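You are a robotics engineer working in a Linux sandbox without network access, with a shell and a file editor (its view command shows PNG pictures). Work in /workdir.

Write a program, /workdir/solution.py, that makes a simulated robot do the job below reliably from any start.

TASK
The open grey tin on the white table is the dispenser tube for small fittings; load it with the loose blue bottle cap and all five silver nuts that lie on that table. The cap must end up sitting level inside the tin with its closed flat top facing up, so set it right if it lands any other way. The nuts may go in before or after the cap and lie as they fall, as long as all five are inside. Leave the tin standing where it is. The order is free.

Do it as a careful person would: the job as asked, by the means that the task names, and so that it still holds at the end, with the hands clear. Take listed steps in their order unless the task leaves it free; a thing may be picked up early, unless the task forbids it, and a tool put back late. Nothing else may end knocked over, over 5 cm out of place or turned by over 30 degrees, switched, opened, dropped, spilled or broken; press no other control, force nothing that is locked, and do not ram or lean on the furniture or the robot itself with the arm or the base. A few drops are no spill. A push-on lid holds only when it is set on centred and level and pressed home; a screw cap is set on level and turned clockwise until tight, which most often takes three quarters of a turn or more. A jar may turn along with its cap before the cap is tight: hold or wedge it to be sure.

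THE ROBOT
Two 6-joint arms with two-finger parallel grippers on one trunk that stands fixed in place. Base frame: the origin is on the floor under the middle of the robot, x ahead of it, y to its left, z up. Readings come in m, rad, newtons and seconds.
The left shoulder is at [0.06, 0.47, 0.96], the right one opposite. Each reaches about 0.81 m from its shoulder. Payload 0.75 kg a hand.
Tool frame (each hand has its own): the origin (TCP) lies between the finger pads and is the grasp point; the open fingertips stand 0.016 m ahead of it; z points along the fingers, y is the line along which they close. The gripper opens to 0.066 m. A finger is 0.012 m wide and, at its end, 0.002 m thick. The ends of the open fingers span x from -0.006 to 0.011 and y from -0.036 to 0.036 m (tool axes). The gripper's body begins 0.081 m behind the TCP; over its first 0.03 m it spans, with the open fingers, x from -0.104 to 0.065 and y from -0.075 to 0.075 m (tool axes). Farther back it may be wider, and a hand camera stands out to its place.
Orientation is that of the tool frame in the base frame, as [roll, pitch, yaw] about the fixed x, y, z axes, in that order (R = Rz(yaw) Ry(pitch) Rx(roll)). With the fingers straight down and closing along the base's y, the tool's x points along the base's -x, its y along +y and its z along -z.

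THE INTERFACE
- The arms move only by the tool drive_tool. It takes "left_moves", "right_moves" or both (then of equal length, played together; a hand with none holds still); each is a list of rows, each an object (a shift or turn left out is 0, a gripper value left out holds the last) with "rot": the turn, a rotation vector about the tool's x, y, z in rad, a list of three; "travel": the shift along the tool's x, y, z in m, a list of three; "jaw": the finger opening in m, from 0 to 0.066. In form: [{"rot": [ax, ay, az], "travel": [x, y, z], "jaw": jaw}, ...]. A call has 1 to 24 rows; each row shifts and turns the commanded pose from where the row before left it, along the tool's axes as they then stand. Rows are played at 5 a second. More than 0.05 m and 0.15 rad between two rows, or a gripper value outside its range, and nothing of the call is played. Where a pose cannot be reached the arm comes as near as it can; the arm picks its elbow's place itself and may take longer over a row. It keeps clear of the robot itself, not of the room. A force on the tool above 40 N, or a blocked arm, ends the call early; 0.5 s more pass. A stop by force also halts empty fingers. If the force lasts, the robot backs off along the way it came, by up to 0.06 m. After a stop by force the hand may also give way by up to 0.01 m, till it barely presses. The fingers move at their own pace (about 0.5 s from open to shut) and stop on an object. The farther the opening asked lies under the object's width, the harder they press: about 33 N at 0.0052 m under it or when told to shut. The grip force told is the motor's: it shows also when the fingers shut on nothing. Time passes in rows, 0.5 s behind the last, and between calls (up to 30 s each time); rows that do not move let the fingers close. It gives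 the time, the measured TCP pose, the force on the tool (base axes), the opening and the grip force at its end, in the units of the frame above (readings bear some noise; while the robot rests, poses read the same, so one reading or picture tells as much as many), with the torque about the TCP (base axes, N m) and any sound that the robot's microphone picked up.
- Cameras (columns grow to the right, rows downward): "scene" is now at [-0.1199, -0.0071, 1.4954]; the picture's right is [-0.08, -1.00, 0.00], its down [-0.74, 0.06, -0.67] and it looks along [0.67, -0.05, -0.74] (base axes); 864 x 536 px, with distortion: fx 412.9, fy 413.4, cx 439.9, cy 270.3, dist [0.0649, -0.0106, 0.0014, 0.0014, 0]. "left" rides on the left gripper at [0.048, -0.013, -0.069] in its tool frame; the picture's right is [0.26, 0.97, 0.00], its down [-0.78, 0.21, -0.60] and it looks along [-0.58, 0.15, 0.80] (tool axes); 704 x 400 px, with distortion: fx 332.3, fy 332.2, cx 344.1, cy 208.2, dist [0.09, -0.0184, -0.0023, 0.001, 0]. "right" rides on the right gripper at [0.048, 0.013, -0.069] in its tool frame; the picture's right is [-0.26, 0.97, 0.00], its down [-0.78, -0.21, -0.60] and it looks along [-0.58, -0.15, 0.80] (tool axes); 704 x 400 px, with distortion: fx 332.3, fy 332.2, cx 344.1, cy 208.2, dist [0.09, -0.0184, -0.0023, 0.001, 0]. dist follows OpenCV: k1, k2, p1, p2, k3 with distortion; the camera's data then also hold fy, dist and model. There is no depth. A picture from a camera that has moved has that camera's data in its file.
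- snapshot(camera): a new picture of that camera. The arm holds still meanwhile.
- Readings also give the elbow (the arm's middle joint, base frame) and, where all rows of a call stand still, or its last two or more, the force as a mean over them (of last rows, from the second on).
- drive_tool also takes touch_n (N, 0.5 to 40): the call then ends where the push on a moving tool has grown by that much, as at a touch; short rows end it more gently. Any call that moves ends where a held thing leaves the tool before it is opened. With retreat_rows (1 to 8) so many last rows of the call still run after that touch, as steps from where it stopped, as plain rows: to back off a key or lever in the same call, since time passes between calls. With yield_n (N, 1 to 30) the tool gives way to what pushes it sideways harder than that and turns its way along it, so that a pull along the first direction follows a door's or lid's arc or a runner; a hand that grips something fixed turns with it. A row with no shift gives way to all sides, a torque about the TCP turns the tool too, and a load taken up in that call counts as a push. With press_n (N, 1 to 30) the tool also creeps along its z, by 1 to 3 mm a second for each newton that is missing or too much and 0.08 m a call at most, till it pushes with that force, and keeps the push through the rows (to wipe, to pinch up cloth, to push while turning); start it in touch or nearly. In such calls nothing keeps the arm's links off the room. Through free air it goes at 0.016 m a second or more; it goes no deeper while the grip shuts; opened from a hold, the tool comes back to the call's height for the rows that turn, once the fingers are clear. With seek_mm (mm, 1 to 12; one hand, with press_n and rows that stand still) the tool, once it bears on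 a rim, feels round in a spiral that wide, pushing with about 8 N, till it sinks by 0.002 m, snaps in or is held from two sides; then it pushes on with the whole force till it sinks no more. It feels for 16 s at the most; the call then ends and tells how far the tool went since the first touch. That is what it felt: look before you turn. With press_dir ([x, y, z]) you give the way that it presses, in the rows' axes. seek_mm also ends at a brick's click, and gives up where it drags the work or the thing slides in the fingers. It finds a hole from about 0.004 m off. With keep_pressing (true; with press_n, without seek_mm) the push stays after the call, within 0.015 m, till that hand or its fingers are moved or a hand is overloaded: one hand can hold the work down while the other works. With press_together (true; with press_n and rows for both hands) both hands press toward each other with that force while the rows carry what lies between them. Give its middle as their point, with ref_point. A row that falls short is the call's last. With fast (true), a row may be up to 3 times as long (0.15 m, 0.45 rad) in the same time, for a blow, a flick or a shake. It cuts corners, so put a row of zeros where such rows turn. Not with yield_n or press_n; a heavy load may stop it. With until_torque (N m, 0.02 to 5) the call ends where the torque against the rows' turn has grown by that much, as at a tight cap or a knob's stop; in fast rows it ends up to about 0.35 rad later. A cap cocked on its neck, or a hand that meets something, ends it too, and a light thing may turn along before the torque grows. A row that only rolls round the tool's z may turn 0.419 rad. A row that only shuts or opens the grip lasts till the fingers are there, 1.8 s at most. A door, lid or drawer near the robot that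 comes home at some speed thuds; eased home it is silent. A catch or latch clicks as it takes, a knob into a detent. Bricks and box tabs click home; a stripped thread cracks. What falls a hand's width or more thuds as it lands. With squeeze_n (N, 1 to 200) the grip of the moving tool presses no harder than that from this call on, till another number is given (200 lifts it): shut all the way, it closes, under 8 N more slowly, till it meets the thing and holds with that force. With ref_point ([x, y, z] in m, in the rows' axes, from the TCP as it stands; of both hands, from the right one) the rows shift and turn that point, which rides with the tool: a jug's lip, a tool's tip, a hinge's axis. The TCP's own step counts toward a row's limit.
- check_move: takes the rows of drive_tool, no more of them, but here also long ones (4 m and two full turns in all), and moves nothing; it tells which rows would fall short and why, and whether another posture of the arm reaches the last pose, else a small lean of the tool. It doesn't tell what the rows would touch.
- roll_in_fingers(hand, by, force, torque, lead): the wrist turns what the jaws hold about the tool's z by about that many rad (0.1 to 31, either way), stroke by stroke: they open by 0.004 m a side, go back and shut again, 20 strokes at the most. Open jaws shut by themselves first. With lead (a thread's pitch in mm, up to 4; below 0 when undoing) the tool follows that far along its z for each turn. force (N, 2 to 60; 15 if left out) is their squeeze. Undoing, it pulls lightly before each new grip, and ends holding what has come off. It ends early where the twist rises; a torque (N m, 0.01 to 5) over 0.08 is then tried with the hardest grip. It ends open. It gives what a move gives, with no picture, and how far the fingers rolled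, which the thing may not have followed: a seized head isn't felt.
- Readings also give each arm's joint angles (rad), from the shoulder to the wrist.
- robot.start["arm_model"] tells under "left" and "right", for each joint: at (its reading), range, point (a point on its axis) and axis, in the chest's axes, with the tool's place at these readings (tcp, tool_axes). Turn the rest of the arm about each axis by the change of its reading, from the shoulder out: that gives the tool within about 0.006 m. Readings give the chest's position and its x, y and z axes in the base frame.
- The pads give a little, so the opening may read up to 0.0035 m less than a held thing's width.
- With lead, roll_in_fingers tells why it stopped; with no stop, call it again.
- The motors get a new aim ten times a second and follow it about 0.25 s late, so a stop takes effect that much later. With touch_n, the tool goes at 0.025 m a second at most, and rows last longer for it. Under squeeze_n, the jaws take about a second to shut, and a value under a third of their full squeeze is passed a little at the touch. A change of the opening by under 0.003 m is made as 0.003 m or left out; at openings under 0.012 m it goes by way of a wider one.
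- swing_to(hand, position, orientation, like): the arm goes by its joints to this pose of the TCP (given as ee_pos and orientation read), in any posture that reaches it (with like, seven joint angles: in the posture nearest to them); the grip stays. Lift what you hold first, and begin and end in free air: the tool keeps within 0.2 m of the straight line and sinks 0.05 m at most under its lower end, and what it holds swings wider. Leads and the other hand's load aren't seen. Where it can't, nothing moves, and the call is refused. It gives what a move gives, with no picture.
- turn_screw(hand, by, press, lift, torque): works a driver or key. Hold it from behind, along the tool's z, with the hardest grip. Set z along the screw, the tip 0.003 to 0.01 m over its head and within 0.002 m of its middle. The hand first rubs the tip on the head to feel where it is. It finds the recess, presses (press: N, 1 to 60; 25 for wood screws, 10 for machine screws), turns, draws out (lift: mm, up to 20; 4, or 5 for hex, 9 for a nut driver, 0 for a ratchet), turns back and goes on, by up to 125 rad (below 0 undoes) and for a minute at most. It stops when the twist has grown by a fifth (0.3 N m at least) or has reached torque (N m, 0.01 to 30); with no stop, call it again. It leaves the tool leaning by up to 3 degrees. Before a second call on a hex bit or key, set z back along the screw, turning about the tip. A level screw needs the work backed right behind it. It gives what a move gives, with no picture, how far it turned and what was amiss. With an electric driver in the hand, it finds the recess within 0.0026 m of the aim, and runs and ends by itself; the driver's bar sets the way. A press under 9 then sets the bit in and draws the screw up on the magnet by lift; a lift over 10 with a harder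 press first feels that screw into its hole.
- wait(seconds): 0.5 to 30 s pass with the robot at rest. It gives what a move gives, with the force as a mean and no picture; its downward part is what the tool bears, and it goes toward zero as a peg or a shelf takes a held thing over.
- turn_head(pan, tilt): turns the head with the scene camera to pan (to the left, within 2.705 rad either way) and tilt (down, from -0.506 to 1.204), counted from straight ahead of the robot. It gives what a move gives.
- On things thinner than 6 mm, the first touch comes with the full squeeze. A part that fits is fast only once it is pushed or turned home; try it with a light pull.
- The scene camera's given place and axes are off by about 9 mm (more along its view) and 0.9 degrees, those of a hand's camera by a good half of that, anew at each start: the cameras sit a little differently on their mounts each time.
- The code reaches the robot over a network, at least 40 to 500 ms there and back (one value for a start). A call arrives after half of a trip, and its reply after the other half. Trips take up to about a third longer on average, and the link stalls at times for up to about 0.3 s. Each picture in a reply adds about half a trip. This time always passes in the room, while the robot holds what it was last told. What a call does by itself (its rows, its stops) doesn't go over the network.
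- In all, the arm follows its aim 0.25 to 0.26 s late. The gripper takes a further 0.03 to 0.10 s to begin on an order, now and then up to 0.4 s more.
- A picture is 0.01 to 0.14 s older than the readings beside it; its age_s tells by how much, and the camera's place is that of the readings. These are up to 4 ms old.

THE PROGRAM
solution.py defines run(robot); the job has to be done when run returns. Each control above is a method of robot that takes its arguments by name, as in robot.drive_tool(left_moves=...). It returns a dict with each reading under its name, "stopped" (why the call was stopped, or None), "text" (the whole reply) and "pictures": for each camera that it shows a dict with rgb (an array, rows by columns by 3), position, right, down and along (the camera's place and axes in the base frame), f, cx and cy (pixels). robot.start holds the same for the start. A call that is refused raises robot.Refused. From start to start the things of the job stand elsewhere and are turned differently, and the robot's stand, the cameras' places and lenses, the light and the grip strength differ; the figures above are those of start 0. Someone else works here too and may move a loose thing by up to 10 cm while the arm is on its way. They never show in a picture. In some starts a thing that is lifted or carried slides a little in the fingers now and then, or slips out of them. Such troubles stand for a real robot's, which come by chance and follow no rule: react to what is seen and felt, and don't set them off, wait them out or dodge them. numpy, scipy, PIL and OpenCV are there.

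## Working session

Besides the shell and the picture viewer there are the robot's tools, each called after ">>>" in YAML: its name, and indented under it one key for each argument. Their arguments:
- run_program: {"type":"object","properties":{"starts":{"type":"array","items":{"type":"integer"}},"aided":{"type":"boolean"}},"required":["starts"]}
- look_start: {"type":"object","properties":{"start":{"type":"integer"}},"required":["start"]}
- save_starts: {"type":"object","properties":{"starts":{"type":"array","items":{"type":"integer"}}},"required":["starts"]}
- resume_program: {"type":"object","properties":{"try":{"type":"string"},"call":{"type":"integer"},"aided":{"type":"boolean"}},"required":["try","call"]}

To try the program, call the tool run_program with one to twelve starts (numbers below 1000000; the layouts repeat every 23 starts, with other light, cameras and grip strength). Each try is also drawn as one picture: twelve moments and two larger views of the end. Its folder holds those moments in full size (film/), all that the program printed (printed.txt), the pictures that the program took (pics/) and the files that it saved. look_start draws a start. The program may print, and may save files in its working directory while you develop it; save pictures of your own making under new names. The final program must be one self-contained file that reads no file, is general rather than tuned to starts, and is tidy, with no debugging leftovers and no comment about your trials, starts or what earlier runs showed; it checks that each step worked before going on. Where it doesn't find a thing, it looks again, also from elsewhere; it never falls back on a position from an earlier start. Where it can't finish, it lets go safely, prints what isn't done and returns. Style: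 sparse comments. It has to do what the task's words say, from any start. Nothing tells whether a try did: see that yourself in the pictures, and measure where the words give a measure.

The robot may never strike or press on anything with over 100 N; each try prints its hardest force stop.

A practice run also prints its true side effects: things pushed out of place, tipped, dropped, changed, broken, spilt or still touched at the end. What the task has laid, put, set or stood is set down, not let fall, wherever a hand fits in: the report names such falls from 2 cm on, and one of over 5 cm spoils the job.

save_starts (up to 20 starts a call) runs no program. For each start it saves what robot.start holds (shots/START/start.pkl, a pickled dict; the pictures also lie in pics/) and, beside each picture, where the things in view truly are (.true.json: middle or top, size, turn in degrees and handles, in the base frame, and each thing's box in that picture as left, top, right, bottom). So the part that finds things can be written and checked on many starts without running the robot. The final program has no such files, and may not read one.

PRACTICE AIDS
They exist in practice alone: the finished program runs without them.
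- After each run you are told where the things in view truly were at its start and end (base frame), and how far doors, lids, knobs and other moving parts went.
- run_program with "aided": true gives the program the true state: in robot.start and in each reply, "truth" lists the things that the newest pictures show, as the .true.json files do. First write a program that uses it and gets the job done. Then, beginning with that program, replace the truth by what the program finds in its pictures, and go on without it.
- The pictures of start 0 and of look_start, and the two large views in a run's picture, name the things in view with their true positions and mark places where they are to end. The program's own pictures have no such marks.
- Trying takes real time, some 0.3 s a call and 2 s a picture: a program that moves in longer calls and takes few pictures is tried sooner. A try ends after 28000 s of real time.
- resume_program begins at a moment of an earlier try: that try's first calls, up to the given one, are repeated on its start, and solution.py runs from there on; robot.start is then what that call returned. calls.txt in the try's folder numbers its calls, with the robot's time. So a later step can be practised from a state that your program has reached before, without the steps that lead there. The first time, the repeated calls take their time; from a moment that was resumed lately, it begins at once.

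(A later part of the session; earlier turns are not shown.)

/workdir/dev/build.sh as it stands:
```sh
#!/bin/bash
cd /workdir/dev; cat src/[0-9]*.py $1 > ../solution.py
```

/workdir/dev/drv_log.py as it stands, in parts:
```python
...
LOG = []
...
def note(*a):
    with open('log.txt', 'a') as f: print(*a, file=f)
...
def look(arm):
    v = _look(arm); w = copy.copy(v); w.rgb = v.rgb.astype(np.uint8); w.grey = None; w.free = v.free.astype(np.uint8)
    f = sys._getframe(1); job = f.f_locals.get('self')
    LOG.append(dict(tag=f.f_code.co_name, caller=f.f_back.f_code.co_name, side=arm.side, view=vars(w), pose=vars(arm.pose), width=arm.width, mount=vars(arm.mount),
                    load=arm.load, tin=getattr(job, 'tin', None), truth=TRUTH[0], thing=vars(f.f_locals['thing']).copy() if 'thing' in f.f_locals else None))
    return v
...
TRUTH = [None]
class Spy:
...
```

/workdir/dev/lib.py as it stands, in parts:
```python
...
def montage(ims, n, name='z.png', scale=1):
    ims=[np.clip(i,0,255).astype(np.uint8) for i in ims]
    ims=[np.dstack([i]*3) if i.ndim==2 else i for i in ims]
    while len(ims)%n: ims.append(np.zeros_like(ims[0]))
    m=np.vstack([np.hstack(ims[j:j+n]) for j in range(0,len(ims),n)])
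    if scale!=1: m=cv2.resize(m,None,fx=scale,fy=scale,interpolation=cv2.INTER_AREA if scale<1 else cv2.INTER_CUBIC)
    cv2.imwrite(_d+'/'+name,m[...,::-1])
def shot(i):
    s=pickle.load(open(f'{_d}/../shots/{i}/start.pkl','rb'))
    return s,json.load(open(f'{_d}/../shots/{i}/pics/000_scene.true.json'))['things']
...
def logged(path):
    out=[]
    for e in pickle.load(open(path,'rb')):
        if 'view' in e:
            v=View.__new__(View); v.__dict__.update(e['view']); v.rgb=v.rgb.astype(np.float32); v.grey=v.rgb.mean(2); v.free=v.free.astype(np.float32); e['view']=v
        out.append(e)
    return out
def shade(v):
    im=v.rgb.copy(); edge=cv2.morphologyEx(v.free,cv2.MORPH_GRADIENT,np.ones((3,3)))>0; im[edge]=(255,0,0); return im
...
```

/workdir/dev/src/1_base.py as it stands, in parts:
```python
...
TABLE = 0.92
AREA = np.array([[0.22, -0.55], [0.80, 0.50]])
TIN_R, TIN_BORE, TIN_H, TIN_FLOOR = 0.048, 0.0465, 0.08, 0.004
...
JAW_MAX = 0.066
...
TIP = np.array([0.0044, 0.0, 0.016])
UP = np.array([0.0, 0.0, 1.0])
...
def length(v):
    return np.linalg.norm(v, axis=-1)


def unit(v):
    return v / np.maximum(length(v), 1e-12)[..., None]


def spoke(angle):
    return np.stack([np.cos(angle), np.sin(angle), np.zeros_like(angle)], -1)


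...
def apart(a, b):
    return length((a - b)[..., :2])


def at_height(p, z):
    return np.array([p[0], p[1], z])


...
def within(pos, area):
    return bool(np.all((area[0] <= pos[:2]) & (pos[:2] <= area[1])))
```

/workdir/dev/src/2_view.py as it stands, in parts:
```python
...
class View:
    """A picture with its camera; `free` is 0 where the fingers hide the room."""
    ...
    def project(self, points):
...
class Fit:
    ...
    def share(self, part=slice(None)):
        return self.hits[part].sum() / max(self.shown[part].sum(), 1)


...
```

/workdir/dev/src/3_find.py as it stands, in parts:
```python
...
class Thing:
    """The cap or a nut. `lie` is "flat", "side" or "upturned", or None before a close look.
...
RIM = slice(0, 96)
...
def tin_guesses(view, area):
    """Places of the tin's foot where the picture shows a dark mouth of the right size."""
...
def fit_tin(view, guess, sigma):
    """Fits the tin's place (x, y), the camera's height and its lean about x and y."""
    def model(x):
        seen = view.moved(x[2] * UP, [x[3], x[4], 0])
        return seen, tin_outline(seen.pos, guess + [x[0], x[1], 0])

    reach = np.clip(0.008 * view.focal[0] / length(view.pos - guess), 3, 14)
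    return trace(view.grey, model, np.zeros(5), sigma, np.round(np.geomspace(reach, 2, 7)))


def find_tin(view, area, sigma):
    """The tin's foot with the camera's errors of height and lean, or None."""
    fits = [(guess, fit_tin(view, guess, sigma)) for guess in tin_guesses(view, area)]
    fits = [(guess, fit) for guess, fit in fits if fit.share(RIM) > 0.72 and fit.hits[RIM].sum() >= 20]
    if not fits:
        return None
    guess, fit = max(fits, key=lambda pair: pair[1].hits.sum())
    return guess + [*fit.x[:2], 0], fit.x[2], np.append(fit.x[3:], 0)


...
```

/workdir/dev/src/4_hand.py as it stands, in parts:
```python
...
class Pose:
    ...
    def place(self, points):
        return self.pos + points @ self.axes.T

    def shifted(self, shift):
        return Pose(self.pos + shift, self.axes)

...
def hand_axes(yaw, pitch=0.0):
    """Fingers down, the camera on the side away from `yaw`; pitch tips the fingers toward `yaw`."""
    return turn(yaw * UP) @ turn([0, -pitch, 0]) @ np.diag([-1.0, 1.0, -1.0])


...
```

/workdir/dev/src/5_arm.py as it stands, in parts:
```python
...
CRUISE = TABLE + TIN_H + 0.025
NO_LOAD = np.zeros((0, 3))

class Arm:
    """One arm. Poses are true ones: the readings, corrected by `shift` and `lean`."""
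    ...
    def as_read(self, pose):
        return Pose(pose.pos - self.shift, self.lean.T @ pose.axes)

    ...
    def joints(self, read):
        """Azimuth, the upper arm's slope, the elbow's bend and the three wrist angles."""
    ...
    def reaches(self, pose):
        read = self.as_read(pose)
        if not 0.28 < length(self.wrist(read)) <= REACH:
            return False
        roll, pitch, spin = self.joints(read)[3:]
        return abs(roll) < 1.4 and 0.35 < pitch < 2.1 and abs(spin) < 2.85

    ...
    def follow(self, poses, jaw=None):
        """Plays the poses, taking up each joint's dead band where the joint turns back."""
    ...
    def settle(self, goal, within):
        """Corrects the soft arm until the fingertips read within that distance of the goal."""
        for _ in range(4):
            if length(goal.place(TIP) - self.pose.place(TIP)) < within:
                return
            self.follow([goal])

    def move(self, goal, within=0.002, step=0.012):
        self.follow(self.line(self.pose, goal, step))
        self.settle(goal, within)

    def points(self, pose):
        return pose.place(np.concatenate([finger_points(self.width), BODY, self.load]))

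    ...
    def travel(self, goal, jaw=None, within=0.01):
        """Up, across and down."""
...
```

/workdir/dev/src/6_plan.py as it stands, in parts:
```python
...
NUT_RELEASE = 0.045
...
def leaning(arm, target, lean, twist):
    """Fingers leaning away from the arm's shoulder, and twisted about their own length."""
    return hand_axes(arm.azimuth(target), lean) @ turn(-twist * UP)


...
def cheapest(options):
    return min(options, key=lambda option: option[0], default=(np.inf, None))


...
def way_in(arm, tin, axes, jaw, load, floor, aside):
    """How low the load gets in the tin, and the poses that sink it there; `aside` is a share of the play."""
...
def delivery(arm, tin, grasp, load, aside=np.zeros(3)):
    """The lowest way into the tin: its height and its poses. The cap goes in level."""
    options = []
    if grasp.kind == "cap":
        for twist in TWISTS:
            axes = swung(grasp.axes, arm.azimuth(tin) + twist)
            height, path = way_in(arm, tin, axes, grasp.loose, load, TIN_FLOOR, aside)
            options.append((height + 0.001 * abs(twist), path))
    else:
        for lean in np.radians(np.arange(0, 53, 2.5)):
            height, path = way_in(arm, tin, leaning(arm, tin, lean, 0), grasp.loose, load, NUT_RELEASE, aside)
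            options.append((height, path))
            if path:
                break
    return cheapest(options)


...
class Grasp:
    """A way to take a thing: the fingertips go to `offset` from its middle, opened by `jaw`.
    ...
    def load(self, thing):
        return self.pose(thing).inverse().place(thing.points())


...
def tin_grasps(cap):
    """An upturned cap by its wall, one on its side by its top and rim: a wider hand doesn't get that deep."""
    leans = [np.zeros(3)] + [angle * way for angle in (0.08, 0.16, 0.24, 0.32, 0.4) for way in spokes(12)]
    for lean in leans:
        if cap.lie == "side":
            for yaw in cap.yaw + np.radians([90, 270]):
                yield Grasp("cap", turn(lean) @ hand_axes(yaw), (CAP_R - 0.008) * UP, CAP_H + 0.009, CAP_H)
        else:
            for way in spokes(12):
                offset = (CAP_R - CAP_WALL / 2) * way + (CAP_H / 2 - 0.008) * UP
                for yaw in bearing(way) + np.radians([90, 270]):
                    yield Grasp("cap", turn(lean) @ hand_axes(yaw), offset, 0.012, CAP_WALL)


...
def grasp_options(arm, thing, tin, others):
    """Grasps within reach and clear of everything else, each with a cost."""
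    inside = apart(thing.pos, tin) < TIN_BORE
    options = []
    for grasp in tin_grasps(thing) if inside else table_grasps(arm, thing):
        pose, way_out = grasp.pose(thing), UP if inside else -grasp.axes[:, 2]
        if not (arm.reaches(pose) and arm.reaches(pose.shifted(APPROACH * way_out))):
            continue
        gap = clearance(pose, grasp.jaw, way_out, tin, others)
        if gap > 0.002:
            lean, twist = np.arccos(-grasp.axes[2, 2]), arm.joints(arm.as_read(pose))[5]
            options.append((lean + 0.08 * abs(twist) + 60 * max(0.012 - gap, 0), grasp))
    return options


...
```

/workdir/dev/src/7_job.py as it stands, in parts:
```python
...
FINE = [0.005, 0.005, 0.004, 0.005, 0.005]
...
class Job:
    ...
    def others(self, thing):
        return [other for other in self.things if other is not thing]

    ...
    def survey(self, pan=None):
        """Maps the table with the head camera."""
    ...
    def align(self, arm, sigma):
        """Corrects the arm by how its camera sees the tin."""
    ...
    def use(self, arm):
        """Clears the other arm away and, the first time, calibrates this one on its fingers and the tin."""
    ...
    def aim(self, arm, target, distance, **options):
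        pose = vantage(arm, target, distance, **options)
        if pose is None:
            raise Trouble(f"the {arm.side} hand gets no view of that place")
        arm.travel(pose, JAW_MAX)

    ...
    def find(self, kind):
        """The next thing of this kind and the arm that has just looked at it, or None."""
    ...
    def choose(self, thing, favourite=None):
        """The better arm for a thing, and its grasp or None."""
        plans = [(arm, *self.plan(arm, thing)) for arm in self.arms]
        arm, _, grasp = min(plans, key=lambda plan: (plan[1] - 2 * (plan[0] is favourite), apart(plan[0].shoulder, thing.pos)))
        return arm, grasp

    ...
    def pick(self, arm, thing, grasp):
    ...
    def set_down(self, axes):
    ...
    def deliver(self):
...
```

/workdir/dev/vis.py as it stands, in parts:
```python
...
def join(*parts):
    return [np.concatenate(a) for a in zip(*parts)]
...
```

```bash
cd /workdir/dev; python - <<'E'
def sub(path, a, b, n=1):
    s=open(path).read(); assert a in s, (path,a); open(path,'w').write(s.replace(a,b,n))
sub('src/3_find.py','reach = np.clip(0.008 * view.focal[0] / length(view.pos - guess), 3, 14)','reach = np.clip(0.008 * view.focal[0] / length(view.pos - guess - TIN_H * UP), 3, 24)')
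sub('src/3_find.py','''    fits = [(guess, fit_tin(view, guess, sigma)) for guess in tin_guesses(view, area)]
    fits = [(guess, fit) for guess, fit in fits if fit.share(RIM) > 0.72 and fit.hits[RIM].sum() >= 20]
''','''    guesses = [at_height(area.mean(0), TABLE), *tin_guesses(view, area)]
    fits = [(guess, fit_tin(view, guess, sigma)) for guess in guesses]
    fits = [(guess, fit) for guess, fit in fits
            if fit.share(RIM) > 0.58 and fit.hits[RIM].sum() >= 20 and within(guess[:2] + fit.x[:2], area)]
''')
E
cat > t1.py <<'E'
from lib import *
class R: pass
r=R(); r.start=shot(0)[0]
arm=Arm(r,'left')
for d in (0.5,0.55,0.6,0.63,0.66,0.69):
    tin=at_height(arm.shoulder+d*spoke(np.array(-0.9)),TABLE)
    nut=Thing('nut',np.array([0.4,0.2,0.924]),'flat',0.0); g=Grasp('nut',hand_axes(0.5,0),-0.0035*UP,0.034,0.016); load=g.load(nut)
    out=[]
    for twist in (0,1.2,1.8,2.3,2.75,2.84):
        for lean in np.radians(np.arange(0,53,2.5)):
            h,p=way_in(arm,tin,leaning(arm,tin,lean,twist),g.loose,load,0.03,np.zeros(3))
            if p: break
        out.append('%.1f: %2.0f° %2.0fmm'%(twist,np.degrees(lean),h*1000))
    print(d,' | '.join(out))
    cap=Thing('cap',np.array([0.4,0.2,0.933]),'flat',0.0); out=[]
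    for sign in (1,-1):
        for pitch in np.radians(np.arange(0,56,5))*sign:
            g=Grasp('cap',hand_axes(0.5,pitch),0.005*UP,0.066,0.047); h,p=delivery(arm,tin,g,g.load(cap))
            if p: break
        out.append('%2.0f° %2.0fmm'%(np.degrees(pitch),h*1000))
    print('    cap',out)
bad=0
for i in range(40):
    s,t=shot(i); v=View(s['pictures']['scene']); f=find_tin(v,AREA,[0.01, 0.01, 0.012, 0.003, 0.003])
    c=[x['centre'] for x in t if x['name']=='spares tin'][0]
    if f is None or apart(f[0],np.array(c))>0.025: print(i,f,c)
E
python t1.py
```

```text
0.5 0.0:  0° 30mm | 1.2:  0° 30mm | 1.8:  0° 30mm | 2.3:  0° 30mm | 2.8:  0° 30mm | 2.8:  0° 30mm
    cap [' 0° 27mm', '-0° 27mm']
0.55 0.0: 12° 30mm | 1.2: 10° 30mm | 1.8: 10° 30mm | 2.3: 10° 30mm | 2.8: 10° 30mm | 2.8: 10° 30mm
    cap ['15° 30mm', '-15° 33mm']
0.6 0.0: 25° 30mm | 1.2: 25° 30mm | 1.8: 25° 30mm | 2.3: 25° 30mm | 2.8: 25° 30mm | 2.8: 25° 30mm
    cap ['25° 33mm', '-25° 40mm']
0.63 0.0: 35° 40mm | 1.2: 35° 37mm | 1.8: 35° 42mm | 2.3: 35° 45mm | 2.8: 32° 36mm | 2.8: 32° 35mm
    cap ['35° 40mm', '-35° 47mm']
0.66 0.0: 45° 49mm | 1.2: 45° 57mm | 1.8: 42° 52mm | 2.3: 42° 55mm | 2.8: 42° 53mm | 2.8: 42° 51mm
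    cap ['45° 47mm', '-45° 54mm']
0.69 0.0: 53° 56mm | 1.2: 53° infmm | 1.8: 53° infmm | 2.3: 53° infmm | 2.8: 53° 65mm | 2.8: 53° 63mm
    cap ['50° 50mm', '-55° 61mm']
```

```bash
cd /workdir/dev; python - <<'E'
def sub(path, a, b, n=1):
    s=open(path).read(); assert a in s, (path,a); open(path,'w').write(s.replace(a,b,n))
sub('src/6_plan.py','''            height, path = way_in(arm, tin, leaning(arm, tin, lean, 0), grasp.loose, load, NUT_RELEASE, aside)
''','''            # A hand that leans far sees the mouth only with its camera on top.
            axes = leaning(arm, tin, lean, 0 if lean < 0.45 else 2.8)
            height, path = way_in(arm, tin, axes, grasp.loose, load, NUT_RELEASE, aside)
''')
sub('src/6_plan.py','lean, twist = np.arccos(-grasp.axes[2, 2]),','lean, twist = np.arccos(min(-grasp.axes[2, 2], 1)),')
sub('src/5_arm.py','''                return
            self.follow([goal])
''','''                return
            self.follow([goal])
            SETTLE.append((goal.place(TIP) - self.pose.place(TIP)) * 1000)
        note('  unsettled', self.side, np.array(SETTLE[-4:]).round(1).tolist(), self.joints(self.read), self.joints(self.aim), self.joints(self.as_read(goal)))
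''')
sub('src/5_arm.py','NO_LOAD =','SETTLE = []\nNO_LOAD =')
E
cat > drv_b.py <<'E'


def views(job, arm, place, label, inside=False):
    job.use(arm)
    done = []
    for twist, lean, dist in ((0, -0.2, 0.2), (2.75, 0.45, 0.19), (1.2, 0.1, 0.19), (-1.2, 0.1, 0.19), (0, 0.15, 0.2)):
        for extra in np.arange(0, 0.5, 0.05):
            axes = leaning(arm, place, lean + extra, twist); ray = axes @ unit(TIP - arm.mount.pos)
            pose = Pose(place - dist * ray - axes @ arm.mount.pos, axes)
            pose = pose.shifted(-max(CRUISE - arm.points(pose)[:, 2].min(), 0) / -ray[2] * ray)
            if arm.reaches(pose): break
        else: continue
        arm.travel(pose, JAW_MAX); self = job; arm.look(); LOG[-1].update(tag=label, place=place, top=TOP[0])
TOP = [None]
def experiment(job):
    def carry(thing, arm, grasp=None):
        a, g = job.choose(thing, arm)
        if grasp: a, g = arm, grasp
        note('EXP', thing.kind, thing.lie, a.side, g and (np.degrees(g.pitch), g.release is None))
        job.use(a); job.pick(a, thing, g)
        v = TOP[0] @ a.pose.axes
        if g.release is None: job.deliver(); return a
        job.set_down(g.release); TOP[0] = a.pose.axes @ v
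        note('   top', TOP[0]); return a
    def plain(thing, arm):
        opts = [(c, g) for c, g in grasp_options(arm, thing, job.tin, job.others(thing)) if delivery(arm, job.tin, g, g.load(thing))[1]]
        return cheapest([(c + 2 * abs(g.pitch), g) for c, g in opts])[1]
    def cap_in_tin(arm, lie):
        job.aim(arm, job.tin + 0.05 * UP, 0.18); job.align(arm, FINE)
        self = job; arm.look(); LOG[-1].update(tag='tin_' + lie, place=job.tin, top=None)
        t = {x['name']: x for x in TRUTH[0]}
        note('   truth', t.get('cap'))
        views(job, arm, job.tin + 0.05 * UP, 'tin_' + lie)
        return t
    TOP[0] = UP
    cap, arm = job.find('cap'); views(job, arm, cap.pos, 'cap_flat')
    cap.lie = 'upturned'; arm = carry(cap, arm)
    cap, arm = job.find('cap'); note(cap); views(job, arm, cap.pos, 'cap_side')
    if spoke(np.array(cap.yaw)) @ TOP[0] > 0: cap.yaw += np.pi
    arm = carry(cap, arm)
    cap, arm = job.find('cap'); note(cap); views(job, arm, cap.pos, 'cap_up')
    arm = carry(cap, arm)
    t = cap_in_tin(arm, 'up')
    job.things = [x for x in job.things if x.kind != 'cap']
    cap = Thing('cap', np.array(t['cap']['centre']) + at_height(job.tin - t['spares tin']['centre'], 0), 'upturned'); job.things.append(cap)
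    TOP[0] = -UP
    try:
        arm = carry(cap, arm)
        cap, arm = job.find('cap'); note(cap); cap.lie = 'upturned'; arm = carry(cap, arm)
        cap, arm = job.find('cap'); note(cap); views(job, arm, cap.pos, 'cap_side')
        arm = carry(cap, arm, plain(cap, arm))
        cap_in_tin(arm, 'side')
    except Exception: note(traceback.format_exc())
    job.cap_seated = True; job.things = []
    for k in range(2):
        nut, arm = job.find('nut')
        opts = [(c + 5 * abs(g.pitch + 0.55), g) for c, g in grasp_options(arm, nut, job.tin, job.others(nut))]
        g = cheapest(opts)[1]
        if g.pitch < -0.3:
            g.release = hand_axes(0.0, np.radians(50)); carry(nut, arm, g); place = job.things[-1].pos
            views(job, arm, place, 'nut_side'); note([x for x in TRUTH[0] if x['name'] == 'nut'])
            job.out_of_reach.append(place)
        else: job.out_of_reach.append(nut.pos)
    job.survey()
def run(robot):
    try: experiment(Job(Spy(robot)))
    finally: pickle.dump(LOG, open('log.pkl', 'wb'))
E
./build.sh "drv_log.py drv_b.py"
```

```text
(no output)
```

>>> run_program:
  starts: [11,9,10]
  aided: true

```text
start 11: the program crashed; ended at 27 s after 17 calls; force stops 0; side effects: none; picture: runs/011_start11/film.png
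truly, at the start (base frame, m): cap middle [0.44, 0.204, 0.933], turned -90.0 degrees; tin top [0.408, 0.095, 0.924], turned -80.0 degrees; nut middle [0.308, 0.265, 0.924], turned -57.0 degrees; spares tin middle [0.408, 0.095, 0.96], turned -80.0 degrees; nut middle [0.458, -0.18, 0.924], turned 51.0 degrees; nut middle [0.425, -0.101, 0.924], turned -103.0 degrees; nut middle [0.374, 0.334, 0.924], turned -7.0 degrees; nut middle [0.366, -0.156, 0.924], turned -71.0 degrees; square adapter plate middle [0.573, -0.333, 0.929], turned -92.0 degrees; front dock contact block middle [0.56, -0.69, 0.984], slid to -0.0 (shut 0.0, open 0.003); front dock lock pin middle [0.542, -0.78, 0.985], slid to 0.0 (shut 0.0, open 0.026)
truly, at the end (base frame, m): cap middle [0.44, 0.204, 0.933], turned -90.0 degrees; nut middle [0.308, 0.265, 0.924], turned -57.0 degrees; spares tin middle [0.408, 0.095, 0.96], turned -80.0 degrees; nut middle [0.458, -0.18, 0.924], turned 51.0 degrees; nut middle [0.425, -0.101, 0.924], turned -103.0 degrees; nut middle [0.374, 0.334, 0.924], turned -7.0 degrees; nut middle [0.366, -0.156, 0.924], turned -71.0 degrees; corner dock lock pin middle [0.71, 0.206, 0.985], slid to 0.0 (shut 0.0, open 0.026); satellite module middle [0.797, 0.235, 1.1], turned -152.0 degrees; square adapter plate middle [0.573, -0.333, 0.929], turned -92.0 degrees; front dock contact block middle [0.56, -0.69, 0.984], slid to -0.0 (shut 0.0, open 0.003); front dock lock pin middle [0.542, -0.78, 0.985], slid to 0.0 (shut 0.0, open 0.026)
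truly, parts that move: front dock contact block slides from 0 (shut) to 3 (open) mm: -0 at the start, -0 to -0 on the way, -0 at the end; front dock lock pin slides from 0 (shut) to 26 (open) mm: 0 at the start, 0 to 0 on the way, 0 at the end; corner dock lock pin slides from 0 (shut) to 26 (open) mm: 0 at the start, 0 to 0 on the way, 0 at the end; corner dock contact block slides from 0 (shut) to 3 (open) mm: 2 at the start, 2 to 2 on the way, 2 at the end
Traceback (most recent call last):
  File "solution.py", line 1370, in run
    try: experiment(Job(Spy(robot)))
         ~~~~~~~~~~^^^^^^^^^^^^^^^^^
  File "solution.py", line 1341, in experiment
    cap.lie = 'upturned'; arm = carry(cap, arm)
                                ~~~~~^^^^^^^^^^
  File "solution.py", line 1324, in carry
    job.use(a); job.pick(a, thing, g)
                ~~~~~~~~^^^^^^^^^^^^^
  File "solution.py", line 1152, in pick
    self.refine(arm, thing)
    ~~~~~~~~~~~^^^^^^^^^^^^
  File "solution.py", line 1129, in refine
    raise Trouble(f"the {thing.kind} is not where it lay")
<run_path>.Trouble: the cap is not where it lay

start 9: the program ran to its end; ended at 401 s after 253 calls; force stops 0; side effects: none; picture: runs/011_start9/film.png
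truly, at the start (base frame, m): cap middle [0.44, 0.121, 0.933], turned -90.0 degrees; tin top [0.345, 0.001, 0.924], turned -132.0 degrees; nut middle [0.32, 0.094, 0.924], turned -152.0 degrees; spares tin middle [0.345, 0.001, 0.96], turned -132.0 degrees; nut middle [0.48, -0.171, 0.924], turned -3.0 degrees; nut middle [0.359, -0.116, 0.924], turned -113.0 degrees; nut middle [0.497, 0.164, 0.924], turned -117.0 degrees; nut middle [0.401, -0.261, 0.924], turned 77.0 degrees
truly, at the end (base frame, m): cap middle [0.35, -0.005, 0.948], turned 33.0 degrees; nut middle [0.387, 0.192, 0.928], turned 21.0 degrees; spares tin middle [0.344, 0.001, 0.96], turned -131.0 degrees; nut middle [0.48, -0.171, 0.924], turned -3.0 degrees; nut middle [0.326, -0.156, 0.924], turned -103.0 degrees; nut middle [0.497, 0.164, 0.924], turned -117.0 degrees; nut middle [0.401, -0.261, 0.924], turned 77.0 degrees; square adapter plate middle [0.573, -0.417, 0.929], turned -92.0 degrees
truly, parts that move: front dock contact block slides from 0 (shut) to 3 (open) mm: -0 at the start, -0 to -0 on the way, -0 at the end; corner dock lock pin slides from 0 (shut) to 26 (open) mm: 0 at the start, 0 to 0 on the way, 0 at the end; corner dock contact block slides from 0 (shut) to 3 (open) mm: 2 at the start, 2 to 2 on the way, 2 at the end

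start 10: the program ran to its end; ended at 419 s after 257 calls; force stops 0; side effects: none; picture: runs/011_start10/film.png
truly, at the start (base frame, m): cap middle [0.44, 0.039, 0.933], turned -90.0 degrees; tin top [0.4, -0.128, 0.924], turned -40.0 degrees; nut middle [0.362, -0.018, 0.924], turned 100.0 degrees; spares tin middle [0.4, -0.128, 0.96], turned -40.0 degrees; nut middle [0.305, -0.16, 0.924], turned -11.0 degrees; nut middle [0.352, -0.235, 0.924], turned 152.0 degrees; nut middle [0.293, 0.0, 0.924], turned -172.0 degrees; nut middle [0.335, -0.282, 0.924], turned 112.0 degrees
truly, at the end (base frame, m): cap middle [0.396, -0.131, 0.948], turned -45.0 degrees; nut middle [0.463, -0.247, 0.928], turned -27.0 degrees; spares tin middle [0.4, -0.128, 0.96], turned -39.0 degrees; nut middle [0.305, -0.16, 0.924], turned -11.0 degrees; nut middle [0.352, -0.235, 0.924], turned 152.0 degrees; nut middle [0.478, -0.314, 0.928], turned -105.0 degrees; nut middle [0.335, -0.282, 0.924], turned 112.0 degrees; square adapter plate middle [0.573, -0.498, 0.929], turned -92.0 degrees; front dock contact block middle [0.56, -0.74, 0.984], slid to -0.0 (shut 0.0, open 0.003)
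truly, parts that move: front dock contact block slides from 0 (shut) to 3 (open) mm: -0 at the start, -0 to -0 on the way, -0 at the end; corner dock lock pin slides from 0 (shut) to 26 (open) mm: 0 at the start, 0 to 0 on the way, 0 at the end; corner dock contact block slides from 0 (shut) to 3 (open) mm: 2 at the start, 2 to 2 on the way, 2 at the end
```

```bash
cd /workdir/runs; for s in 11 9 10; do echo == $s; cut -c1-330 011_start$s/log.txt | grep -v "^survey"; done; cd ../dev; cat > t1.py <<'E'
from lib import *
ims=[]
for r in ('9','10'):
    L=logged(f'../runs/011_start{r}/log.pkl')
    for i,e in enumerate(L):
        if 'place' in e:
            v=e['view']; c=v.project(e['place']); s=v.focal[0]/length(v.pos-e['place'])
            size={'c':0.075,'t':0.12,'n':0.04}[e['tag'][0]]
            n=int(size*s); im=cv2.getRectSubPix(v.rgb*(1.5 if e['tag'][0]=='t' else 1),(n,n),(float(c[0]),float(c[1])))
            im=cv2.resize(im,(160,160),interpolation=cv2.INTER_CUBIC); cv2.putText(im,f"{r}:{i} {e['tag']}",(2,12),0,0.45,(255,0,0),1); ims.append(im)
montage(ims,11)
L=logged('../runs/011_start11/log.pkl'); montage([shade(e['view']) for e in L[-2:]],2,'z2.png')
E
python t1.py
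```

```text
== 11
  align left [ 0.461 -6.144  0.   ] dz 1.5 [-4.374  5.506  0.   ]
    cap flat 0.96 1.00 96
inspect left [0.438 0.202] [('cap', 'flat', array([0.44 , 0.205]), 0.96)]
EXP cap upturned left (np.float64(-34.99999999999999), False)
    cap side 0.49 0.21 20
== 9
  align left [-4.738  3.296  0.   ] dz 4.3 [-2.8    0.099  0.   ]
    cap flat 0.96 0.97 93
inspect left [0.445 0.126] [('cap', 'flat', array([0.445, 0.123]), 0.96)]
EXP cap upturned left (np.float64(-35.0), False)
    cap flat 0.91 0.98 94
  refine [-3.648 -1.841  0.   ] dz -3.3 0.91 flat
    cap flat 0.98 0.98 47
  refine [1.468 0.191 0.   ] dz -0.1 0.98 flat
  at [-0.297  0.173 -1.19 ]
  grip 0.046
  set down [0.394 0.184 0.944]
   top [-0.27   0.963  0.005]
    cap side 0.96 0.95 91
inspect left [0.394 0.184] [('nut', 'flat', array([0.322, 0.097]), 0.92), ('nut', 'flat', array([0.503, 0.162]), 0.71), ('cap', 'side', array([0.39 , 0.195]), 0.96)]
Thing(kind='cap', pos=array([0.39 , 0.195, 0.944]), lie='side', yaw=np.float64(1.8799830553769927), score=np.float64(0.9589548674304933))
EXP cap side left (np.float64(-9.999999999999998), False)
    cap side 0.92 0.89 85
  refine [1.345 2.977 0.   ] dz -2.0 0.92 side
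    cap side 0.94 0.84 81
  refine [ 1.094 -0.233  0.   ] dz 0.3 0.94 side
  at [0.093 0.097 1.434]
  grip 0.0447
  set down [0.394 0.184 0.943]
   top [-0.07   0.421 -0.904]
    cap flat 0.95 0.99 95
inspect left [0.394 0.184] [('nut', 'flat', array([0.322, 0.097]), 0.93), ('nut', 'flat', array([0.501, 0.162]), 0.7), ('cap', 'flat', array([0.394, 0.194]), 0.95)]
Thing(kind='cap', pos=array([0.394, 0.194, 0.933]), lie='flat', yaw=np.float64(0.0), score=np.float64(0.9519963505684512))
EXP cap flat left (np.float64(14.999999999999998), True)
    cap flat 0.97 0.80 77
  refine [1.724 1.474 0.   ] dz 6.1 0.97 flat
    cap flat 0.99 0.73 70
  refine [0.749 0.285 0.   ] dz -0.8 0.99 flat
  at [-0.12   0.408 -1.517]
  grip 0.0452
  deliver left height 32 lean 15
  align left [0.734 2.543 0.   ] dz -2.6 [-0.076 -0.012  0.   ]
  at [ 0.309  0.63  -0.329] 0.0452
  align left [ 1.231 -1.916  0.   ] dz 2.0 [0.003 0.004 0.   ]
   truth {'name': 'cap', 'centre': [0.349, -0.007, 0.937], 'size': [0.047, 0.047, 0.026], 'yaw': -105.0, 'tilt': 180, 'foot_top_z': [0.924, 0.95]}
EXP cap upturned left (np.float64(2.7061667683620243e-15), False)
  align left [0.215 0.369 0.   ] dz -3.0 [0.09  0.014 0.   ]
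  at [-0.606 -0.453  1.417] 0.012
  grip 0.005
  set down [0.394 0.184 0.934]
   top [ 0.01  -0.004 -1.   ]
    cap flat 0.95 1.00 96
inspect left [0.394 0.184] [('nut', 'flat', array([0.319, 0.096]), 0.93), ('nut', 'flat', array([0.5  , 0.161]), 0.74), ('cap', 'flat', array([0.405, 0.199]), 0.95)]
Thing(kind='cap', pos=array([0.405, 0.199, 0.933]), lie='flat', yaw=np.float64(0.0), score=np.float64(0.9545803377759661))
EXP cap upturned left (np.float64(-34.99999999999999), False)
    cap flat 0.94 0.95 91
  refine [-1.643  0.406  0.   ] dz -4.0 0.94 flat
    cap flat 0.96 1.00 48
  refine [ 1.1   -0.165  0.   ] dz 0.8 0.96 flat
  at [-0.358  1.549 -0.247]
  grip 0.046
  set down [0.394 0.184 0.945]
   top [ 0.253 -0.968  0.005]
    cap side 0.97 0.99 95
inspect left [0.394 0.184] [('nut', 'flat', array([0.498, 0.161]), 0.71), ('nut', 'flat', array([0.32 , 0.097]), 0.91), ('cap', 'side', array([0.39 , 0.196]), 0.97)]
Thing(kind='cap', pos=array([0.39 , 0.196, 0.944]), lie='side', yaw=np.float64(1.8638008241473323), score=np.float64(0.9666970352286094))
EXP cap side left (np.float64(15.000000000000002), True)
    cap side 0.96 0.84 81
  refine [-0.288  0.039  0.   ] dz 7.2 0.96 side
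    cap side 0.98 0.81 78
  refine [0.696 0.376 0.   ] dz -1.1 0.98 side
  at [ 0.631  1.252 -0.216]
  grip 0.0457
  deliver left height 31 lean 15
  align left [-1.996  1.198  0.   ] dz -1.9 [-0.062 -0.027  0.   ]
  unsettled left [[0.5, -0.4, -7.4], [1.1, 0.5, -3.4], [0.1, 0.4, 3.8], [-0.8, -0.5, 0.9]] [-1.02   0.846  0.753  0.035  1.449 -0.009] [-1.018  0.88   0.74   0.026  1.449 -0.006] [-1.02   0.851  0.759  0.03   1.442 -0.009]
  at [-1.193  0.618  0.408] 0.0455
  align left [ 1.199 -1.227  0.   ] dz 2.1 [-0.001 -0.007  0.   ]
   truth {'name': 'cap', 'centre': [0.35, -0.005, 0.948], 'size': [0.047, 0.047, 0.026], 'yaw': 33.0, 'tilt': 90, 'foot_top_z': [0.919, 0.976]}
inspect left [0.33  0.098] [('nut', 'flat', array([0.328, 0.097]), 0.95)]
EXP nut flat left (np.float64(-29.999999999999996), False)
  refine [-5.838 -2.359  0.   ] dz -4.3 0.87 flat
  refine [ 1.026 -0.442  0.   ] dz -0.3 0.91 flat
  at [-0.206 -0.948  0.338]
  grip 0.0152
  set down [0.394 0.184 0.931]
   top [-0.388  0.067 -0.919]
[{'name': 'nut', 'centre': [0.387, 0.192, 0.928], 'size': [0.019, 0.016, 0.008], 'yaw': 21.0, 'tilt': 90, 'foot_top_z': [0.92, 0.936]}, {'name': 'nut', 'centre': [0.48, -0.171, 0.924], 'size': [0.019, 0.016, 0.008], 'yaw': -3.0, 'tilt': 0, 'foot_top_z': [0.92, 0.928]}, {'name': 'nut', 'centre': [0.359, -0.116, 0.924], 'size': [0
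  align right [-16.029  -5.44    0.   ] dz -3.4 [-2.809 -3.784  0.   ]
inspect right [ 0.37  -0.113] [('nut', 'flat', array([ 0.372, -0.11 ]), 0.9)]
EXP nut flat right (np.float64(-29.999999999999996), False)
  refine [7.359 3.795 0.   ] dz -9.2 0.90 flat
  unsettled right [[-0.3, 0.4, 2.4], [2.1, 0.3, 4.0], [-1.2, -2.0, -1.5], [2.7, 2.1, 2.6]] [0.581 0.977 1.274 0.61  1.376 1.388] [0.582 1.002 1.276 0.604 1.372 1.394] [0.58  0.974 1.263 0.614 1.375 1.39 ]
  refine [-0.712 -0.185  0.   ] dz -0.6 0.93 flat
  at [-0.521  0.45  -1.188]
  grip 0.0152
  set down [ 0.354 -0.156  0.931]
   top [ 0.899 -0.09  -0.427]
[{'name': 'nut', 'centre': [0.387, 0.192, 0.928], 'size': [0.019, 0.016, 0.008], 'yaw': 21.0, 'tilt': 90, 'foot_top_z': [0.92, 0.936]}, {'name': 'nut', 'centre': [0.48, -0.171, 0.924], 'size': [0.019, 0.016, 0.008], 'yaw': -3.0, 'tilt': 0, 'foot_top_z': [0.92, 0.928]}, {'name': 'nut', 'centre': [0.326, -0.156, 0.924], 'size': [0
== 10
  align right [ 4.49  10.636  0.   ] dz -0.3 [ 0.569 -0.517  0.   ]
    cap flat 0.94 1.00 96
inspect right [0.428 0.027] [('nut', 'flat', array([ 0.359, -0.025]), 0.8), ('cap', 'flat', array([0.436, 0.031]), 0.94)]
EXP cap upturned right (np.float64(50.00000000000001), False)
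    cap flat 0.97 0.96 92
  refine [-0.1   -2.548  0.   ] dz 3.8 0.97 flat
    cap flat 0.97 0.83 80
  refine [-1.137 -0.728  0.   ] dz -0.5 0.97 flat
  at [ 0.866 -0.717  0.925]
  grip 0.0454
  set down [ 0.474 -0.319  0.944]
  unsettled right [[-0.3, 0.0, -2.2], [-0.2, -0.2, -2.1], [-0.1, -0.6, -2.0], [-0.2, -0.5, -2.0]] [0.112 0.753 0.985 0.559 1.758 0.949] [0.115 0.733 0.984 0.541 1.754 0.948] [0.112 0.75  0.987 0.558 1.757 0.952]
   top [ 0.66  -0.751  0.002]
    cap side 0.98 0.88 84
inspect right [ 0.474 -0.319] [('cap', 'side', array([ 0.476, -0.319]), 0.98)]
Thing(kind='cap', pos=array([ 0.476, -0.319,  0.944]), lie='side', yaw=np.float64(2.2867017742644005), score=np.float64(0.9775465777495811))
EXP cap side right (np.float64(40.0), False)
    cap side 0.78 0.81 78
  refine [-1.327 -0.349  0.   ] dz -0.7 0.78 side
    cap side 0.82 0.51 30
  refine [ 0.027 -1.528  0.   ] dz 3.5 0.82 side
  at [0.359 0.865 0.829]
  grip 0.0451
  set down [ 0.474 -0.319  0.938]
   top [ 0.115 -0.132 -0.985]
    cap flat 0.95 0.89 85
inspect right [ 0.474 -0.319] [('cap', 'flat', array([ 0.478, -0.321]), 0.95)]
Thing(kind='cap', pos=array([ 0.478, -0.321,  0.933]), lie='flat', yaw=np.float64(0.0), score=np.float64(0.9510782017152365))
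EXP cap flat right (np.float64(-0.0), True)
    cap flat 0.95 0.92 88
  refine [-0.455 -0.398  0.   ] dz -3.5 0.95 flat
    cap flat 0.96 0.84 81
  refine [-0.502 -0.625  0.   ] dz -0.3 0.96 flat
  at [ 0.77   0.577 -0.408]
  grip 0.0459
  deliver right height 29 lean 0
  align right [0.9   0.501 0.   ] dz -2.4 [-0.025  0.019  0.   ]
  at [-0.549  0.047 -1.508] 0.0459
  align right [-0.808 -0.543  0.   ] dz 1.1 [-0.369  0.599  0.   ]
   truth {'name': 'cap', 'centre': [0.397, -0.13, 0.937], 'size': [0.047, 0.047, 0.026], 'yaw': -100.0, 'tilt': 180, 'foot_top_z': [0.924, 0.95]}
EXP cap upturned right (np.float64(5.170193631423042e-16), False)
  align right [ 0.254 -0.872  0.   ] dz -0.1 [ 0.009 -0.054  0.   ]
  at [0.633 0.636 0.889] 0.0124
  grip 0.0046
  set down [ 0.474 -0.319  0.934]
  unsettled right [[-0.2, 2.4, 0.2], [-0.2, -2.0, 0.8], [0.4, -2.2, 1.0], [1.1, -1.8, 1.1]] [ 0.431  1.004  1.236 -0.243  1.367  0.136] [ 0.431  1.023  1.241 -0.255  1.365  0.137] [ 0.429  1.005  1.235 -0.248  1.367  0.133]
   top [-0.001  0.007 -1.   ]
    cap flat 0.94 0.98 94
inspect right [ 0.474 -0.319] [('cap', 'flat', array([ 0.476, -0.318]), 0.94)]
Thing(kind='cap', pos=array([ 0.476, -0.318,  0.933]), lie='flat', yaw=np.float64(0.0), score=np.float64(0.9443983138089489))
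EXP cap upturned right (np.float64(-35.0), False)
    cap flat 0.96 1.00 96
  refine [0.245 1.031 0.   ] dz -0.8 0.96 flat
    cap flat 0.98 1.00 48
  refine [ 0.038 -0.264  0.   ] dz -0.1 0.98 flat
  at [ 0.479  0.447 -1.669]
  grip 0.0462
  set down [ 0.474 -0.319  0.944]
   top [ 0.971 -0.24  -0.007]
    cap side 0.91 0.89 85
inspect right [ 0.474 -0.319] [('cap', 'side', array([ 0.475, -0.319]), 0.91)]
Thing(kind='cap', pos=array([ 0.475, -0.319,  0.944]), lie='side', yaw=np.float64(2.8926071860333336), score=np.float64(0.912099524935446))
EXP cap side right (np.float64(-0.0), True)
    cap side 0.95 0.82 79
  refine [-0.572  0.277  0.   ] dz 3.6 0.95 side
    cap side 0.97 0.81 78
  refine [-0.263 -0.145  0.   ] dz -1.1 0.97 side
  at [ 0.272 -0.754 -0.469]
  grip 0.0451
  deliver right height 30 lean 0
  align right [-0.341  0.704  0.   ] dz -2.2 [-0.019  0.003  0.   ]
  at [-0.689 -0.616 -0.658] 0.0451
  align right [-0.781 -0.036  0.   ] dz 0.8 [-0.181  0.257  0.   ]
   truth {'name': 'cap', 'centre': [0.396, -0.131, 0.948], 'size': [0.047, 0.047, 0.026], 'yaw': -45.0, 'tilt': 90, 'foot_top_z': [0.921, 0.974]}
inspect right [ 0.288 -0.011] [('nut', 'flat', array([ 0.289, -0.01 ]), 0.74)]
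EXP nut flat right (np.float64(-29.999999999999996), False)
  refine [1.041 0.475 0.   ] dz 0.3 0.95 flat
  refine [ 0.095 -0.216  0.   ] dz -0.8 0.93 flat
  at [-0.245 -0.107  0.958]
  grip 0.0154
  set down [ 0.474 -0.319  0.931]
   top [-0.055  0.411 -0.91 ]
[{'name': 'nut', 'centre': [0.362, -0.018, 0.924], 'size': [0.019, 0.016, 0.008], 'yaw': 100.0, 'tilt': 0, 'foot_top_z': [0.92, 0.928]}, {'name': 'nut', 'centre': [0.305, -0.16, 0.924], 'size': [0.019, 0.016, 0.008], 'yaw': -11.0, 'tilt': 0, 'foot_top_z': [0.92, 0.928]}, {'name': 'nut', 'centre': [0.352, -0.235, 0.924], 'size': 
inspect right [ 0.357 -0.029] [('nut', 'flat', array([ 0.358, -0.029]), 0.65)]
EXP nut flat right (np.float64(-29.999999999999996), False)
  refine [1.366 0.214 0.   ] dz 0.1 0.96 flat
  refine [ 0.175 -0.046  0.   ] dz -0.6 0.98 flat
  at [0.439 0.163 0.719]
  grip 0.0154
  set down [ 0.454 -0.259  0.931]
   top [0.76  0.65  0.019]
[{'name': 'nut', 'centre': [0.463, -0.247, 0.928], 'size': [0.019, 0.016, 0.008], 'yaw': -27.0, 'tilt': 90, 'foot_top_z': [0.92, 0.936]}, {'name': 'nut', 'centre': [0.305, -0.16, 0.924], 'size': [0.019, 0.016, 0.008], 'yaw': -11.0, 'tilt': 0, 'foot_top_z': [0.92, 0.928]}, {'name': 'nut', 'centre': [0.352, -0.235, 0.924], 'size':
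```

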